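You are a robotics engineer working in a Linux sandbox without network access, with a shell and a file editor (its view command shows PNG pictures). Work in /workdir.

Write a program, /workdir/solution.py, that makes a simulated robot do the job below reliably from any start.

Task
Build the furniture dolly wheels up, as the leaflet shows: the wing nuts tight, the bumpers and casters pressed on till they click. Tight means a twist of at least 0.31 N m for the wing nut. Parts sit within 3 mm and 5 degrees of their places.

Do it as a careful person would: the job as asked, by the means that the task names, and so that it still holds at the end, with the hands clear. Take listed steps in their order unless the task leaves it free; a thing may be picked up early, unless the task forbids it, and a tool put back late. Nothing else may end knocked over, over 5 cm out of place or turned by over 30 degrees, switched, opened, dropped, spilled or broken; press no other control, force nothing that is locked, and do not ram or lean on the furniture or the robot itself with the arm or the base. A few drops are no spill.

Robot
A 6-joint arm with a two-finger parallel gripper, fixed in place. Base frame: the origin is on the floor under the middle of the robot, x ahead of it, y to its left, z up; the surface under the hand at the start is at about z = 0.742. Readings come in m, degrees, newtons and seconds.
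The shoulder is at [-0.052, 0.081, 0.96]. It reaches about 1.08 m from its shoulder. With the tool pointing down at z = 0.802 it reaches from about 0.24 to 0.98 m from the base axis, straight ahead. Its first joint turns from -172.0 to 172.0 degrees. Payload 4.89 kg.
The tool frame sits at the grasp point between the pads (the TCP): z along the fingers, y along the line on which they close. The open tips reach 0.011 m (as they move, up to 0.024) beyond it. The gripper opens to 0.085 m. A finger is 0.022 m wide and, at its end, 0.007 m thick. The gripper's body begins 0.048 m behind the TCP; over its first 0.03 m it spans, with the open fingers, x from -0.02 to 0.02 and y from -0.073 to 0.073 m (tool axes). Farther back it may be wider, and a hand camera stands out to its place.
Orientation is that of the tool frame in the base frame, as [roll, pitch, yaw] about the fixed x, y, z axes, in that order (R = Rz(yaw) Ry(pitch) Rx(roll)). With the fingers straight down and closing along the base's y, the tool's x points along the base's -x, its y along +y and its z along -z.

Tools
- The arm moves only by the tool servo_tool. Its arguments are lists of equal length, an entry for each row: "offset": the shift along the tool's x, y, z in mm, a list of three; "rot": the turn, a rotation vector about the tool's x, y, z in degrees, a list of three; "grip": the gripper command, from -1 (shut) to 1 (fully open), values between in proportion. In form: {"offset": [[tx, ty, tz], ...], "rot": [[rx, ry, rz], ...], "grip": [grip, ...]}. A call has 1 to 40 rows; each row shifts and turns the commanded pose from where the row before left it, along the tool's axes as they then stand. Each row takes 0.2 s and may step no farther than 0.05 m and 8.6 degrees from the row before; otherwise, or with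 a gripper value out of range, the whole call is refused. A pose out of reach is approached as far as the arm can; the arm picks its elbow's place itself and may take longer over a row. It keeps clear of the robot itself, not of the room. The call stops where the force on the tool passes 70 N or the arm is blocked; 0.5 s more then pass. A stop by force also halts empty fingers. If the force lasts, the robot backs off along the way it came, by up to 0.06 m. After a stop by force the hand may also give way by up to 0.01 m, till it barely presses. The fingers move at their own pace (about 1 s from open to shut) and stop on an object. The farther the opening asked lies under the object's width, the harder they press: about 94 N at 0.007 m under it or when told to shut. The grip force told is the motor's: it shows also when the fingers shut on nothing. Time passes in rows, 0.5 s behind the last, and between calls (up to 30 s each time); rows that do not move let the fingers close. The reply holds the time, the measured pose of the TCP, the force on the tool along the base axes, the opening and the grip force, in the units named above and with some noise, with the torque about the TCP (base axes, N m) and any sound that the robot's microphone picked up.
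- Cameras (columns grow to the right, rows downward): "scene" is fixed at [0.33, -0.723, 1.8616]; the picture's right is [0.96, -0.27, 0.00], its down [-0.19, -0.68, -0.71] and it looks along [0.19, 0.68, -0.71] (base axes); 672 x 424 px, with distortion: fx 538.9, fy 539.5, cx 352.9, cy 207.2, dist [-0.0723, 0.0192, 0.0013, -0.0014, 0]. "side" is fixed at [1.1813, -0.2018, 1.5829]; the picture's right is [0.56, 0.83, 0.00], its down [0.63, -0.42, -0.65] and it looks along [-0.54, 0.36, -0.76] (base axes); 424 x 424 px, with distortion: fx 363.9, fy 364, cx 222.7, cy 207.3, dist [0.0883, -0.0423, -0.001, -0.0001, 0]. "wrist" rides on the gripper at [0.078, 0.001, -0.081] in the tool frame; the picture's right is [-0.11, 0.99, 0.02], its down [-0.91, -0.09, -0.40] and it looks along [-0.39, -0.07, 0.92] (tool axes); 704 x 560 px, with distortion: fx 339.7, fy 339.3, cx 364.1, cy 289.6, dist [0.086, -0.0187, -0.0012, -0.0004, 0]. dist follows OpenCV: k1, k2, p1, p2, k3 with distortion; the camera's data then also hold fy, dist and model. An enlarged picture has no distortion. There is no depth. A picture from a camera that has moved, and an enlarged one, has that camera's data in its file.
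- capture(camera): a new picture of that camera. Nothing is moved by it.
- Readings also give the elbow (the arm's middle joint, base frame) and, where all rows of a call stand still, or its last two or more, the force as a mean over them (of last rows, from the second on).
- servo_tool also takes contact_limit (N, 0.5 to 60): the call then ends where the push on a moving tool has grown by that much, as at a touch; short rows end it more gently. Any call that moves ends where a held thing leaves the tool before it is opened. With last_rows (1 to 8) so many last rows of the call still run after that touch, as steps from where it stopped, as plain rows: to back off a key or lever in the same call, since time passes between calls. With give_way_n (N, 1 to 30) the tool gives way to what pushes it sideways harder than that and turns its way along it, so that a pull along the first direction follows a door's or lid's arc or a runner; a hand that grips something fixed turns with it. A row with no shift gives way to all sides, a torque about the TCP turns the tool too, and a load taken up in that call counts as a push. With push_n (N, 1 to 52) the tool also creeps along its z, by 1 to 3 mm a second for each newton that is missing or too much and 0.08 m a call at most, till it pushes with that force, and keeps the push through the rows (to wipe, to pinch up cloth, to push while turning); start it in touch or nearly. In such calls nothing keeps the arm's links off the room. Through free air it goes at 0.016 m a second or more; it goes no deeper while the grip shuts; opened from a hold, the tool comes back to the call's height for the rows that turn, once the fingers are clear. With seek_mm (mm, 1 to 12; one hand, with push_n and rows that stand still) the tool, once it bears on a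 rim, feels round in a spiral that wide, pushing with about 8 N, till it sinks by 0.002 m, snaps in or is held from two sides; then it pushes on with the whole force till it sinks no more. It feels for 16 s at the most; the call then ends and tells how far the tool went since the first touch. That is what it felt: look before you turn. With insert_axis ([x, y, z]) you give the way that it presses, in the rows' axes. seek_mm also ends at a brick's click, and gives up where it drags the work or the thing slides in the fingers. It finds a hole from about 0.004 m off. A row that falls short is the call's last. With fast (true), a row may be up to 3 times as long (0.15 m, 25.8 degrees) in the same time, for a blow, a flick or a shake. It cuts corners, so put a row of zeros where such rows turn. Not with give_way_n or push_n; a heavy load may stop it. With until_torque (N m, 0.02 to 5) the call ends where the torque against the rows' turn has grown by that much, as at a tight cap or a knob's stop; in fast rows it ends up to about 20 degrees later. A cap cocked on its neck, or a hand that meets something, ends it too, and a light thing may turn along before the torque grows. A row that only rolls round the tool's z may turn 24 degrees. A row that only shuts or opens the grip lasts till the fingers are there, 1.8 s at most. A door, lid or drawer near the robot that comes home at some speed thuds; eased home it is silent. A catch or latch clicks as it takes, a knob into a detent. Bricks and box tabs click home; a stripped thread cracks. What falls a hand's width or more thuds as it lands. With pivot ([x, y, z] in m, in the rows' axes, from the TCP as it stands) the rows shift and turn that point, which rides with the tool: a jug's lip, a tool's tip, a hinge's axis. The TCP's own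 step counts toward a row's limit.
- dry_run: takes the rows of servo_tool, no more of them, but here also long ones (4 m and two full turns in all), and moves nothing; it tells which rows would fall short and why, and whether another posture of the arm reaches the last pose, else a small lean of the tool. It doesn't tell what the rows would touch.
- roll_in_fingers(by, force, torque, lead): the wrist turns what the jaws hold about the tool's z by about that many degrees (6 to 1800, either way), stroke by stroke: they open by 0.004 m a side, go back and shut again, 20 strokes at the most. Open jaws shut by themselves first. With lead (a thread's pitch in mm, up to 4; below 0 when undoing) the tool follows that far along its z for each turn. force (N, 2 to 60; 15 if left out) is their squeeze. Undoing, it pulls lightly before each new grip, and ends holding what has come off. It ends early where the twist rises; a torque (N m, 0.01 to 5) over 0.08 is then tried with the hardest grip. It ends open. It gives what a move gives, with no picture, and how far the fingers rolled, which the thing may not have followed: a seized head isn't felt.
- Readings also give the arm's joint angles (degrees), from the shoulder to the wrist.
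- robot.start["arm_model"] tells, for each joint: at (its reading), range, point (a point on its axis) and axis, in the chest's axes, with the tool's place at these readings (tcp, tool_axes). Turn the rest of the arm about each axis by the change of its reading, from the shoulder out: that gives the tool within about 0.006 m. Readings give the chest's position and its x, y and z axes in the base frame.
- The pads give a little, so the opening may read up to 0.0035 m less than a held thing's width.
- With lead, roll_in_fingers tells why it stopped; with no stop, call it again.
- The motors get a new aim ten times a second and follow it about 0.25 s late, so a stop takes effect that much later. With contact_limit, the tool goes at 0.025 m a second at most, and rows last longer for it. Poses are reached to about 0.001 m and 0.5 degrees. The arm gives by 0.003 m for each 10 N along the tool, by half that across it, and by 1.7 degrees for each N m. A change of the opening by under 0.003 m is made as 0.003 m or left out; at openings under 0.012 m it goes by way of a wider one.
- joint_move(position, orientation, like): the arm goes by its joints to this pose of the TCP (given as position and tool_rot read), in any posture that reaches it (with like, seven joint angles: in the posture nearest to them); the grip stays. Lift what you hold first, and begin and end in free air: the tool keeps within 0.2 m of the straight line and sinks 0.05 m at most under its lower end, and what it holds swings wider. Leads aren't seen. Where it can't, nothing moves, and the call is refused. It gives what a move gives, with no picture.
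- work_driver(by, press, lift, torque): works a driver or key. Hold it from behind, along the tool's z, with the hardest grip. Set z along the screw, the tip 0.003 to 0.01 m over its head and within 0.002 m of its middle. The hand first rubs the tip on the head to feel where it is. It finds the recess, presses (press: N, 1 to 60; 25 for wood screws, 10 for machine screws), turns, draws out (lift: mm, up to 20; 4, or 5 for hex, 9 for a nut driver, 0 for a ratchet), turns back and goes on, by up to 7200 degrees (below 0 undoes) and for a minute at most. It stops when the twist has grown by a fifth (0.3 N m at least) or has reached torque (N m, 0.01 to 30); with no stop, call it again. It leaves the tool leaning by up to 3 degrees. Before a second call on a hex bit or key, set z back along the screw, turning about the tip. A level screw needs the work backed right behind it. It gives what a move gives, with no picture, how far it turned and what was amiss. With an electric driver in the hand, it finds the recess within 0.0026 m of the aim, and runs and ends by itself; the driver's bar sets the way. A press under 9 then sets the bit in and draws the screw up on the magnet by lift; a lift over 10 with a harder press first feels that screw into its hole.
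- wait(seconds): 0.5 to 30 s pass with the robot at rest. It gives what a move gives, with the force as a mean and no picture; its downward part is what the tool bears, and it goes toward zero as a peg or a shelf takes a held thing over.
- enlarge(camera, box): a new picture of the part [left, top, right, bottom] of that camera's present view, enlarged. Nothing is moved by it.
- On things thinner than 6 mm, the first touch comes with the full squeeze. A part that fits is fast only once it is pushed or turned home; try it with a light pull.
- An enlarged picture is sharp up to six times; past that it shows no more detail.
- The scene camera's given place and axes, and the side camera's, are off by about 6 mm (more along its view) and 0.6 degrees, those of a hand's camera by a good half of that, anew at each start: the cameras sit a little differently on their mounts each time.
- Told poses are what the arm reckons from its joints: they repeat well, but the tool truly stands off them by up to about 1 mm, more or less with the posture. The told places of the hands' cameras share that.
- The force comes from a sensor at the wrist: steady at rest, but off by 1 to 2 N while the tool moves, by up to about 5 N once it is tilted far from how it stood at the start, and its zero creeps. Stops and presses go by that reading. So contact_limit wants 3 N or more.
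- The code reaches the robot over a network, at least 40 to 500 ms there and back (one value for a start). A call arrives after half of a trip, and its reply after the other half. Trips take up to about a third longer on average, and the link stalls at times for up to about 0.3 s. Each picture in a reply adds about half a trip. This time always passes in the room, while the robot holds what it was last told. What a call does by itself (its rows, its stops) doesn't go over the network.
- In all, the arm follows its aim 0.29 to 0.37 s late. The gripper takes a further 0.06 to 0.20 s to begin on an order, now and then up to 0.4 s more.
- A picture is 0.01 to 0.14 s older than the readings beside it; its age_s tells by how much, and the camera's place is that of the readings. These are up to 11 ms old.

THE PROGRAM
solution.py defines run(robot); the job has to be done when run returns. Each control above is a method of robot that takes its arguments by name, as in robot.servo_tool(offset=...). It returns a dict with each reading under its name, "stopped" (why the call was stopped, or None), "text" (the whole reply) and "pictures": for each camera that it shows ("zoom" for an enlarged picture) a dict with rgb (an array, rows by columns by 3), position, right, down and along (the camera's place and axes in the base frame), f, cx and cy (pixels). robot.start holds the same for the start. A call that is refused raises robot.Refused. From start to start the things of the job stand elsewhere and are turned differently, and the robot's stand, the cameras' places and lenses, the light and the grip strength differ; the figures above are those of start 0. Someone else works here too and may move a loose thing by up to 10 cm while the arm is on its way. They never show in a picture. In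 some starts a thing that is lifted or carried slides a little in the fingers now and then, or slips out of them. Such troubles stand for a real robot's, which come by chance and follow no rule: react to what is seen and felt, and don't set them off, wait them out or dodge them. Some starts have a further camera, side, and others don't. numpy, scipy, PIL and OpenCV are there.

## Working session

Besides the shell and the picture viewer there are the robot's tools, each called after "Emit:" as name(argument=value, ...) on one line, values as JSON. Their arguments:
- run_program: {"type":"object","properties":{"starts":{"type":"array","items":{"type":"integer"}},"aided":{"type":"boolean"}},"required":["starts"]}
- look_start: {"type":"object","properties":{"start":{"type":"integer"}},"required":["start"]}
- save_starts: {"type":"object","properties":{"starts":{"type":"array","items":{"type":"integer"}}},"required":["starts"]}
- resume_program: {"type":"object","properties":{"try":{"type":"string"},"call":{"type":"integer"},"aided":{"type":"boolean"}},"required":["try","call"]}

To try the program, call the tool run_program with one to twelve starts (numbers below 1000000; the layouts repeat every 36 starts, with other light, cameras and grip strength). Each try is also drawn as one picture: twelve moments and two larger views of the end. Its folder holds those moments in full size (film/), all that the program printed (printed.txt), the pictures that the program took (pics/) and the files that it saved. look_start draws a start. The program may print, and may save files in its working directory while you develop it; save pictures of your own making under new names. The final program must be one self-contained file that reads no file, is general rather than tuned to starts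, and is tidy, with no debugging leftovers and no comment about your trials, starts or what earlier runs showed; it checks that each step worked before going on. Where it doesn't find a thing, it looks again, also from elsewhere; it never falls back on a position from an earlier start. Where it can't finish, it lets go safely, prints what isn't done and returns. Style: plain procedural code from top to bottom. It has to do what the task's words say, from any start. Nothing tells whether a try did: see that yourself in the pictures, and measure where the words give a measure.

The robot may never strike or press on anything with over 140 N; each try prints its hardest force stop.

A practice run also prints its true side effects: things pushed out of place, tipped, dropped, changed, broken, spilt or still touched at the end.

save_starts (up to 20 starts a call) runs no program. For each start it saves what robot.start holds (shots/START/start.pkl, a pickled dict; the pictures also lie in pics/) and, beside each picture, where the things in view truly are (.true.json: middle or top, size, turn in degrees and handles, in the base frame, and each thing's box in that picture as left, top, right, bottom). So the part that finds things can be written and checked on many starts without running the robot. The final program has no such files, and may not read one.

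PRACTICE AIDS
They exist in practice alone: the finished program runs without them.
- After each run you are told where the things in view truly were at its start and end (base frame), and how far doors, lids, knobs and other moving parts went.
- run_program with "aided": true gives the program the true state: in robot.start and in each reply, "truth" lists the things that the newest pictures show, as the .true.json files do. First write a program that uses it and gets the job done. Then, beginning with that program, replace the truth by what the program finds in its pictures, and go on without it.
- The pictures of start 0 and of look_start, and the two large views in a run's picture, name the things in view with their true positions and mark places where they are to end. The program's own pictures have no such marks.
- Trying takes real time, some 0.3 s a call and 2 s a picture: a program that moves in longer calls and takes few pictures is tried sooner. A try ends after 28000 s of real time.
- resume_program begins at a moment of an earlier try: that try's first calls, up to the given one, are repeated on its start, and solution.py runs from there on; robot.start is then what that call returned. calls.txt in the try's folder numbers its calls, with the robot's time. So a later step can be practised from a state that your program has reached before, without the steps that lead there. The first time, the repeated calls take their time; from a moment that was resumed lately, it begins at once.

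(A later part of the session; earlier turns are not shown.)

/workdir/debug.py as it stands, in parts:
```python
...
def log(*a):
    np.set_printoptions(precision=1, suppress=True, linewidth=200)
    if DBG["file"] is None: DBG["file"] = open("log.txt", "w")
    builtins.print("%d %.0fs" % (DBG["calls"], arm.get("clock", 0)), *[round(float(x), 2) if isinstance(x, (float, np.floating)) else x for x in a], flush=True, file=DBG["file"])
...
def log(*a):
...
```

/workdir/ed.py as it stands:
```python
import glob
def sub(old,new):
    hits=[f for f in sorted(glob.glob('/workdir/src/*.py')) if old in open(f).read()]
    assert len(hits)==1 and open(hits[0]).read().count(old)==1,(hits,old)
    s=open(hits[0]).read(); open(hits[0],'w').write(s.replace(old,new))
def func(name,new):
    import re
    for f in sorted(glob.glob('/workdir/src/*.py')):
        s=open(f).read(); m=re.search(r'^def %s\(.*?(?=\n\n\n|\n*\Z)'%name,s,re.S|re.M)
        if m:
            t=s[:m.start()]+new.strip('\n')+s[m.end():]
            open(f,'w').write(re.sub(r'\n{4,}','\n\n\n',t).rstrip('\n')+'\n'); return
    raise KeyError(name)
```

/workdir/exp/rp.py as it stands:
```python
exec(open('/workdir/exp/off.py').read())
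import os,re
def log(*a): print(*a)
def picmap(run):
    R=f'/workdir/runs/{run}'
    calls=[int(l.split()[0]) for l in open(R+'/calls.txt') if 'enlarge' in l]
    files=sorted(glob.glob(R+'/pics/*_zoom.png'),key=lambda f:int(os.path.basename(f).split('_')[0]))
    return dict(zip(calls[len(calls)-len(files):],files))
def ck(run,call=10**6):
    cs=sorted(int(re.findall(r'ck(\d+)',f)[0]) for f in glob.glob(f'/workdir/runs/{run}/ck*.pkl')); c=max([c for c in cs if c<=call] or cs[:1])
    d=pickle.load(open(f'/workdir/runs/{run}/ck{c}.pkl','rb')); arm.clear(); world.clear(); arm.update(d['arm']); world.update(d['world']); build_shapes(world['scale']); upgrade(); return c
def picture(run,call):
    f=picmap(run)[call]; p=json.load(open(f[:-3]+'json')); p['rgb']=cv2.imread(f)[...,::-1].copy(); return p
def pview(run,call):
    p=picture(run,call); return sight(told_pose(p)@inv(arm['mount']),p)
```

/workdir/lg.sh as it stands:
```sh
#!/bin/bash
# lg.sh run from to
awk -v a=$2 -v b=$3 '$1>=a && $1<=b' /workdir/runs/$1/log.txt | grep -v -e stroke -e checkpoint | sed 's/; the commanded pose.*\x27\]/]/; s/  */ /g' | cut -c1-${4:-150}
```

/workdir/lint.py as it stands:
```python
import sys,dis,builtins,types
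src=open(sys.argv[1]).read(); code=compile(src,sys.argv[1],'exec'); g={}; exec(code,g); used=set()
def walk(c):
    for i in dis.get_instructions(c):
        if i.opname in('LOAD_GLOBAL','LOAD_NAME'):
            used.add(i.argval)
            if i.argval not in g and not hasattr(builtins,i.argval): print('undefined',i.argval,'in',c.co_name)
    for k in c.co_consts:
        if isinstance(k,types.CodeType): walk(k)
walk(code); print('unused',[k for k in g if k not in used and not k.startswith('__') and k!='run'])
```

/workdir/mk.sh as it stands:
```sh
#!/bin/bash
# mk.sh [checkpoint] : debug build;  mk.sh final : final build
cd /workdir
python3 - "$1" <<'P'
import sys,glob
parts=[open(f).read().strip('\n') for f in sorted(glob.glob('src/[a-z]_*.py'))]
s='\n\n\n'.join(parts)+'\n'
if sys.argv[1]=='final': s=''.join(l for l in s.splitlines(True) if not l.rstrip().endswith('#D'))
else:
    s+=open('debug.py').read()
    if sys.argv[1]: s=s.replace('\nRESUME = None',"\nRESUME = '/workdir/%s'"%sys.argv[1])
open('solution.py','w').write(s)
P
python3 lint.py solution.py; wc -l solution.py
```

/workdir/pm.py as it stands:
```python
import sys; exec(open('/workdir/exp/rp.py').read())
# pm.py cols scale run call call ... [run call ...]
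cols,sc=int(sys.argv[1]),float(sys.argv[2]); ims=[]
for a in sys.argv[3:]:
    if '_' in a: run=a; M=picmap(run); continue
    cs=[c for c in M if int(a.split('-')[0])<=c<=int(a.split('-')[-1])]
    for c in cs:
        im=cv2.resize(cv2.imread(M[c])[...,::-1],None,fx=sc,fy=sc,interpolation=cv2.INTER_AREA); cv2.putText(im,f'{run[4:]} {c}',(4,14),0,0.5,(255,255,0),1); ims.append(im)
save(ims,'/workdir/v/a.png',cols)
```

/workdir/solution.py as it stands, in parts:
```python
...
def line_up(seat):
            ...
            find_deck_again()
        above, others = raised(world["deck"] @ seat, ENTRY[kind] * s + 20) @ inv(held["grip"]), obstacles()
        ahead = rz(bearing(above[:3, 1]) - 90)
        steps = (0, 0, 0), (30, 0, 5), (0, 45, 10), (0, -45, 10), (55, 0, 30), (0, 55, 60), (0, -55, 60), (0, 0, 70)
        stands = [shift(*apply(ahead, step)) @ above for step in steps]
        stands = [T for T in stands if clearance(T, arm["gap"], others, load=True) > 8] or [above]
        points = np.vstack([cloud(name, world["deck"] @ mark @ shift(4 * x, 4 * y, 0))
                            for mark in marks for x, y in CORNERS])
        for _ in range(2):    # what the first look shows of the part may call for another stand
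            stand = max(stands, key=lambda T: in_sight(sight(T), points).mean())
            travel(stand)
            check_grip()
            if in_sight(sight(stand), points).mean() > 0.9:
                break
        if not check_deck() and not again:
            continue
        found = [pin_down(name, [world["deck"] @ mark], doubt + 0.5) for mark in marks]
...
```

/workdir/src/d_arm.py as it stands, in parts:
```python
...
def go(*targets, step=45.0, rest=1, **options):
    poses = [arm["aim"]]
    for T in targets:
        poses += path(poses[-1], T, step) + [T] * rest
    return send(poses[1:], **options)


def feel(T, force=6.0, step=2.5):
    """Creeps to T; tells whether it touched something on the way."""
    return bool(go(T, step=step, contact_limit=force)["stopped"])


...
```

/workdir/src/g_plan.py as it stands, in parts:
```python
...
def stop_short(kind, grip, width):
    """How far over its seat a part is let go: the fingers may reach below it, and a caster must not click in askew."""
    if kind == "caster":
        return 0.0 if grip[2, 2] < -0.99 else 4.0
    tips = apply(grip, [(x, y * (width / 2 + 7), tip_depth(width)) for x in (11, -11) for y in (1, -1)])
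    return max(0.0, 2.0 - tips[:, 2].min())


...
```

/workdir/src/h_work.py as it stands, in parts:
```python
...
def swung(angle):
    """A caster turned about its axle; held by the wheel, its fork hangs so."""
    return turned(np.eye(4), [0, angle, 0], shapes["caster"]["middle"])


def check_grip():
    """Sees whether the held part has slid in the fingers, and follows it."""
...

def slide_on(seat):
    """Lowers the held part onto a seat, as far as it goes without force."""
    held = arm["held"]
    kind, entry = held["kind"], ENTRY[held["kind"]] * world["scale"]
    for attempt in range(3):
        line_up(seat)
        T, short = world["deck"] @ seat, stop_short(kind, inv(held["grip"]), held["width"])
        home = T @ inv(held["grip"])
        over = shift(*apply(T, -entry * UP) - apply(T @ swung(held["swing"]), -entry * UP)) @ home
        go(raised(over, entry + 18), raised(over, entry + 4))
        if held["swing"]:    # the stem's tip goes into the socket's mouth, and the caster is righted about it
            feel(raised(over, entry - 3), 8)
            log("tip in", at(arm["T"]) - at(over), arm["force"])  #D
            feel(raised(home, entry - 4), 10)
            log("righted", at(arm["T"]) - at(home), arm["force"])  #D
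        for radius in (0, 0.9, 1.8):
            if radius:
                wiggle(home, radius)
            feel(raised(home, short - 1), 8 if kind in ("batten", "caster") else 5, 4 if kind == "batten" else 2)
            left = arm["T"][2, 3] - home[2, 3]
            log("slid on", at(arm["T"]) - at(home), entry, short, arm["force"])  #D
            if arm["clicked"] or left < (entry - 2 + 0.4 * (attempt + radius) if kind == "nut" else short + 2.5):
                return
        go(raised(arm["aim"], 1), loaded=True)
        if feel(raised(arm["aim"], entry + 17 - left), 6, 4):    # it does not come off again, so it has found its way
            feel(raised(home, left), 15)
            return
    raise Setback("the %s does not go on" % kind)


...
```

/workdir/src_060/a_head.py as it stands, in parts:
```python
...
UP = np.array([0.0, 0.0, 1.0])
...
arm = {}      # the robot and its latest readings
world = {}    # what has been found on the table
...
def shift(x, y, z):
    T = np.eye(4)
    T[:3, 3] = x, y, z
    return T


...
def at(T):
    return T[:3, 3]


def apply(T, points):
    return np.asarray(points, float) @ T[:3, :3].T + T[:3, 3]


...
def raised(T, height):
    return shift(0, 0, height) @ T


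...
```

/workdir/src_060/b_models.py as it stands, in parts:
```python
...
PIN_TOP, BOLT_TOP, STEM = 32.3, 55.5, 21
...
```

Emit:
resume_program(try="060_start103", call=808)

```text
start 103: the program ran to its end; ended at 1486 s after 32 calls; force stops 0; side effects: dolly caster1 wheel is still touched; picture: runs/066_start103/film.png
truly, at the start (base frame, m): caster batten middle [0.507, 0.521, 0.745], turned 26.0 degrees; caster batten middle [0.457, 0.603, 0.745], turned 18.0 degrees; washer middle [0.734, -0.016, 0.753], turned -56.0 degrees; washer middle [0.801, 0.024, 0.753], turned -50.0 degrees; washer middle [0.866, 0.063, 0.753], turned -67.0 degrees; washer middle [0.933, 0.103, 0.753], turned 137.0 degrees; corner bumper middle [0.517, 0.772, 0.74], turned 56.0 degrees; wing nut middle [0.789, -0.156, 0.743], turned -146.0 degrees; caster middle [0.518, 0.269, 0.748], turned 152.0 degrees; corner bumper middle [0.387, 0.697, 0.74], turned 77.0 degrees; wing nut middle [0.886, -0.091, 0.743], turned 156.0 degrees; caster middle [0.859, 0.358, 0.748], turned 77.0 degrees; corner bumper middle [0.266, 0.737, 0.74], turned -26.0 degrees; wing nut middle [0.922, 0.27, 0.743], turned 21.0 degrees; caster middle [0.615, 0.08, 0.748], turned -60.0 degrees; corner bumper middle [0.728, 0.785, 0.74], turned -127.0 degrees
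truly, at the end (base frame, m): caster batten middle [0.724, 0.361, 0.763], turned -60.0 degrees; caster batten middle [0.619, 0.301, 0.763], turned -60.0 degrees; washer middle [0.7, 0.401, 0.774], turned -17.0 degrees; washer middle [0.596, 0.34, 0.774], turned -2.0 degrees; washer middle [0.748, 0.32, 0.774], turned -57.0 degrees; washer middle [0.643, 0.26, 0.774], turned 146.0 degrees; corner bumper middle [0.68, 0.533, 0.758], turned 47.0 degrees; wing nut middle [0.701, 0.401, 0.786], turned 26.0 degrees; caster middle [0.554, 0.407, 0.806], turned -160.0 degrees; corner bumper middle [0.664, 0.128, 0.758], turned 16.0 degrees; wing nut middle [0.596, 0.341, 0.786], turned 20.0 degrees; caster middle [0.859, 0.358, 0.748], turned 77.0 degrees; corner bumper middle [0.851, 0.236, 0.758], turned -69.0 degrees; wing nut middle [0.747, 0.32, 0.786], turned -166.0 degrees; caster middle [0.788, 0.25, 0.789], turned -60.0 degrees; corner bumper middle [0.493, 0.425, 0.758], turned -136.0 degrees
```

```bash
cd /workdir && ./lg.sh 066_start103 808 860 150; grep -a "^26 \|^2[0-9] .* deck \[" runs/060_start103/log.txt | head -1; ls runs/066_start103/*.pkl; tail -14 runs/066_start103/calls.txt | cut -c1-60
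```

```text
814 1447s found caster [-278.2 -170.6 15.2] -0.02 0.87
814 1447s plan caster [-278. -171. 15.] 48.57 12.14 0.98 [48. -1. -1. 83.] [ 48. -90. -62. 10.]
817 1455s confirm caster [-0.4 -0.8 0.9] [-1.7 -0.1 -0.8] 0.93
819 1457s confirm caster [0. 0.2 0. ] [-0. -0. -0.] 0.96
821 1463s gripped caster 48.4 48.57 68.9 [-0.3 -0.5 0.4]
822 1463s in hand [ 0. -0.5 -0.1] [-0.3 0.5 0.6] [-0.4 0.3 0.3] [0.2 0.3 0.1] 0.96
825 1471s check grip [-0.1 0. -0. ] [ 0. -0.1 -0. ] 0.97 48.4 -24.53
827 1474s check grip [-0.1 0. -0.1] [ 0. -0.1 -0. ] 0.96 48.4 -24.48
828 1474s check deck [-0.5 -0.4 -0.5] [-0.2 -0.2 0.1] 0.83
829 1474s marks [[-0.0, 0.6, -0.0, 0.54]]
831 1479s tip in [ 0.3 0.2 17.5] [-0.4 -0.9 -3.4]
837 1484s righted [ 0.1 0.3 17. ] [-0.7 -0.1 -3.9]
26 49s deck [672.  330.7 732.7] -59.94 97.15 [ -3.    1.2 -11.7] [0.2 0.4 0. ] 0.91
runs/066_start103/ck808.pkl
runs/066_start103/ck840.pkl
runs/066_start103/spy832.pkl
runs/066_start103/spy838.pkl
827 1473.8 s enlarge
828 1474.7 s enlarge
829 1475.3 s enlarge
830 1477.2 s servo_tool
831 1479.0 s servo_tool
832 1479.2 s enlarge
833 1479.7 s capture
834 1480.0 s enlarge
835 1480.4 s capture
836 1480.9 s enlarge
837 1484.4 s servo_tool
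838 1484.6 s enlarge
839 1485.0 s enlarge
840 1485.5 s enlarge
```

```bash
cd /workdir && ./lg.sh 065_start103 822 840 150 | grep -v marks; ./lg.sh 060_start103 826 864 150 | grep "check deck"; python3 pm.py 3 0.6 066_start103 832-840
```

```text
822 1463s in hand [-0.1 -0.3 0. ] [-0.2 0.1 0.1] [-0.3 0.3 0.3] [0.2 0.2 0. ] 0.95
825 1471s check grip [-0.2 -0. -0.1] [-0. -0.1 -0. ] 0.96 48.4 -25.33
826 1471s check deck [-0. -0.2 -0.5] [-0.2 -0.3 0.1] 0.8
833 1478s deck again [0.2 0.2 0. ] 0.91
835 1488s check grip [ 0. -0.1 0.3] [-0.1 0.1 0. ] 0.95 48.4 -25.78
836 1488s check deck [-0.4 0.1 -0.6] [-0.2 -0.2 0. ] 0.79
839 1493s tip in [ 0.4 -0.2 22.3] [-0.6 -0.4 -2.1]
840 1496s righted [11.5 4.2 21.9] [-1.8 1.1 2.3]
826 1471s check deck [-0.1 0. -0.4] [-0.2 -0.3 0.1] 0.82
836 1489s check deck [-0.4 -0.1 -0.4] [-0.2 -0.3 0. ] 0.81
850 1516s check deck [ 0.2 0.3 -0.4] [-0.2 -0.3 -0. ] 0.79
860 1535s check deck [-0.4 0.2 -0.4] [-0.2 -0.3 0. ] 0.81
```

View /workdir/v/a.png

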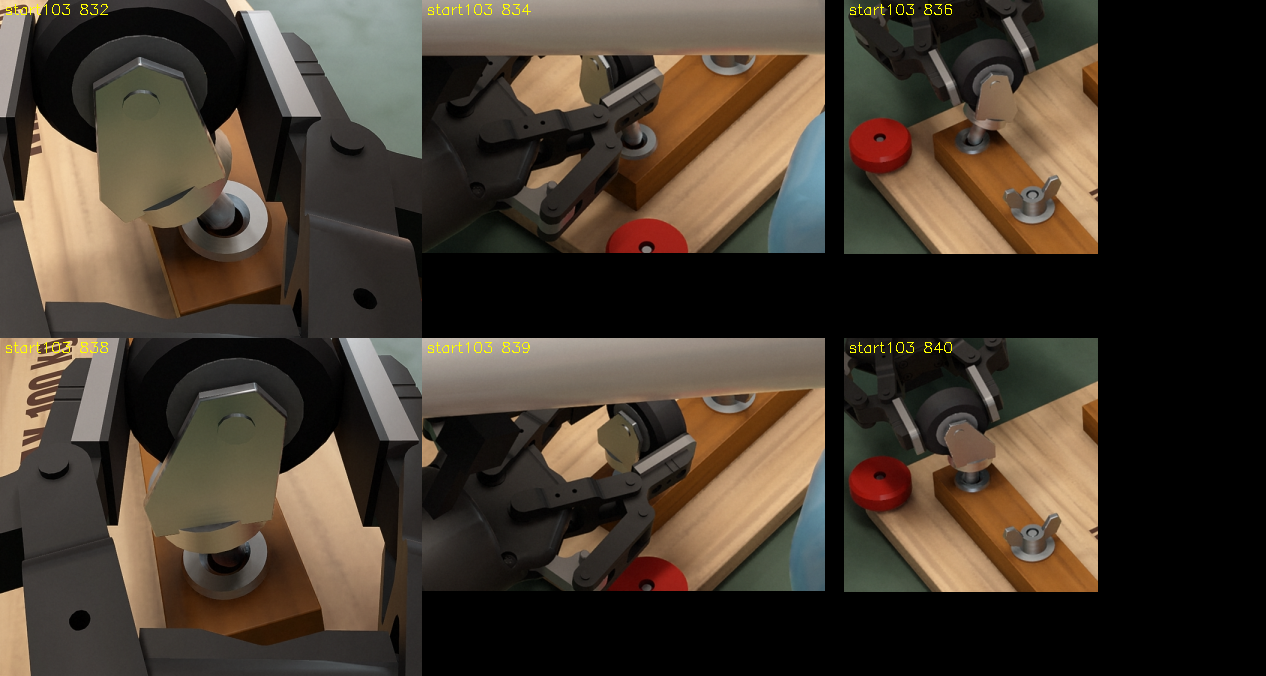

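```bash
cd /workdir && sed -i 's/for _ in range(2):    # what the first look/for _ in range(1):    # what/' solution.py
```

```text
(no output)
```

Emit:
resume_program(try="060_start103", call=808)

```text
start 103: the program ran to its end; ended at 1482 s after 30 calls; force stops 0; side effects: dolly caster1 wheel is still touched; picture: runs/067_start103/film.png
truly, at the start (base frame, m): caster batten middle [0.507, 0.521, 0.745], turned 26.0 degrees; caster batten middle [0.457, 0.603, 0.745], turned 18.0 degrees; washer middle [0.734, -0.016, 0.753], turned -56.0 degrees; washer middle [0.801, 0.024, 0.753], turned -50.0 degrees; washer middle [0.866, 0.063, 0.753], turned -67.0 degrees; washer middle [0.933, 0.103, 0.753], turned 137.0 degrees; corner bumper middle [0.517, 0.772, 0.74], turned 56.0 degrees; wing nut middle [0.789, -0.156, 0.743], turned -146.0 degrees; caster middle [0.518, 0.269, 0.748], turned 152.0 degrees; corner bumper middle [0.387, 0.697, 0.74], turned 77.0 degrees; wing nut middle [0.886, -0.091, 0.743], turned 156.0 degrees; caster middle [0.859, 0.358, 0.748], turned 77.0 degrees; corner bumper middle [0.266, 0.737, 0.74], turned -26.0 degrees; wing nut middle [0.922, 0.27, 0.743], turned 21.0 degrees; caster middle [0.615, 0.08, 0.748], turned -60.0 degrees; corner bumper middle [0.728, 0.785, 0.74], turned -127.0 degrees
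truly, at the end (base frame, m): caster batten middle [0.724, 0.361, 0.763], turned -60.0 degrees; caster batten middle [0.619, 0.301, 0.763], turned -60.0 degrees; washer middle [0.7, 0.401, 0.774], turned -17.0 degrees; washer middle [0.596, 0.34, 0.774], turned -2.0 degrees; washer middle [0.748, 0.32, 0.774], turned -57.0 degrees; washer middle [0.643, 0.26, 0.774], turned 146.0 degrees; corner bumper middle [0.68, 0.533, 0.758], turned 47.0 degrees; wing nut middle [0.701, 0.401, 0.786], turned 26.0 degrees; caster middle [0.554, 0.407, 0.806], turned -160.0 degrees; corner bumper middle [0.664, 0.128, 0.758], turned 16.0 degrees; wing nut middle [0.596, 0.341, 0.786], turned 20.0 degrees; caster middle [0.859, 0.358, 0.748], turned 77.0 degrees; corner bumper middle [0.851, 0.236, 0.758], turned -69.0 degrees; wing nut middle [0.747, 0.32, 0.786], turned -166.0 degrees; caster middle [0.788, 0.25, 0.789], turned -60.0 degrees; corner bumper middle [0.493, 0.425, 0.758], turned -136.0 degrees
```

```bash
cd /workdir && awk '$1>=835' runs/067_start103/log.txt | cut -c1-200; python3 pm.py 3 0.6 067_start103 840-850
```

```text
835 1481s righted [-0.3  0.3 16.6] [-1.   2.2 -2.4]
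838 1481s checkpoint real 48 cpu 2Traceback (most recent call last):
  File "/workdir/pm.py", line 9, in <module>
    save(ims,'/workdir/v/a.png',cols)
    ~~~~^^^^^^^^^^^^^^^^^^^^^^^^^^^^^
  File "<string>", line 30, in save
ValueError: max() iterable argument is empty
```

View /workdir/v/a.png

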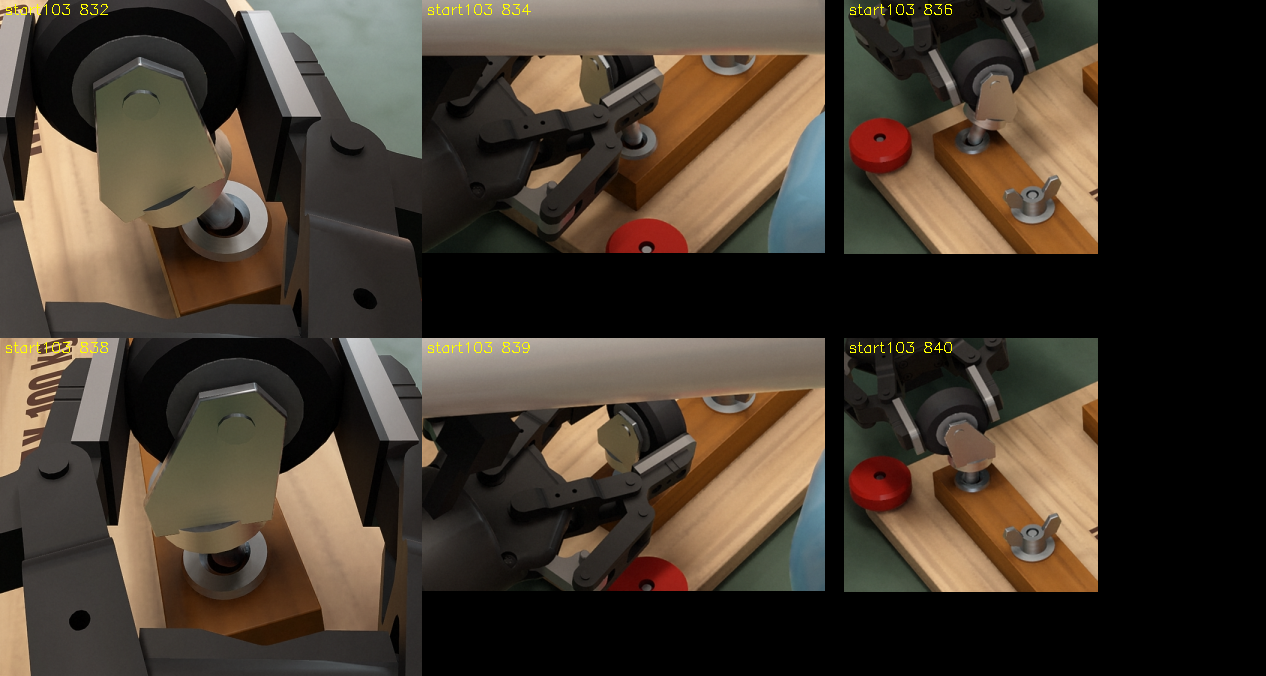

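```bash
cd /workdir && cat > /tmp/e.py <<'E'
from ed import *
sub('''        T, short = world["deck"] @ seat, stop_short(kind, inv(held["grip"]), held["width"])
        home = T @ inv(held["grip"])
        over = shift(*apply(T, -entry * UP) - apply(T @ swung(held["swing"]), -entry * UP)) @ home
        go(raised(over, entry + 18), raised(over, entry + 4))
        if held["swing"]:    # the stem's tip goes into the socket's mouth, and the caster is righted about it
            feel(raised(over, entry - 3), 8)
            log("tip in", at(arm["T"]) - at(over), arm["force"])  #D
            feel(raised(home, entry - 4), 10)
            log("righted", at(arm["T"]) - at(home), arm["force"])  #D
''','''        T = world["deck"] @ seat
        go(poised(T, entry + 18), poised(T, entry + 5))
        if held["swing"]:    # the stem's tip goes into the socket's mouth, and the caster is righted about it
            check_grip()
            go(poised(T, entry + 4), step=1)
            feel(poised(T, entry - 3), 8)
            log("tip in", at(arm["T"]) - at(poised(T, entry - 3)), arm["force"])  #D
            feel(raised(T, entry - 4) @ inv(held["grip"]), 10)
            log("righted", at(arm["T"]) - at(raised(T, entry - 4) @ inv(held["grip"])), arm["force"])  #D
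        home, short = T @ inv(held["grip"]), stop_short(kind, inv(held["grip"]), held["width"])
''')
sub('''def slide_on(seat):''','''def poised(T, height):
    """The tool pose that has the held part so high over pose T; of a caster that hangs aslant, the stem's end."""
    held, end = arm["held"], (5 - STEM * world["scale"]) * UP
    return shift(*apply(T, end) - apply(T @ swung(held["swing"]), end) + height * UP) @ T @ inv(held["grip"])


def slide_on(seat):''')
E
PYTHONPATH=. python3 /tmp/e.py; ./mk.sh; cp -r src src_068
```

```text
unused []
2221 solution.py
```

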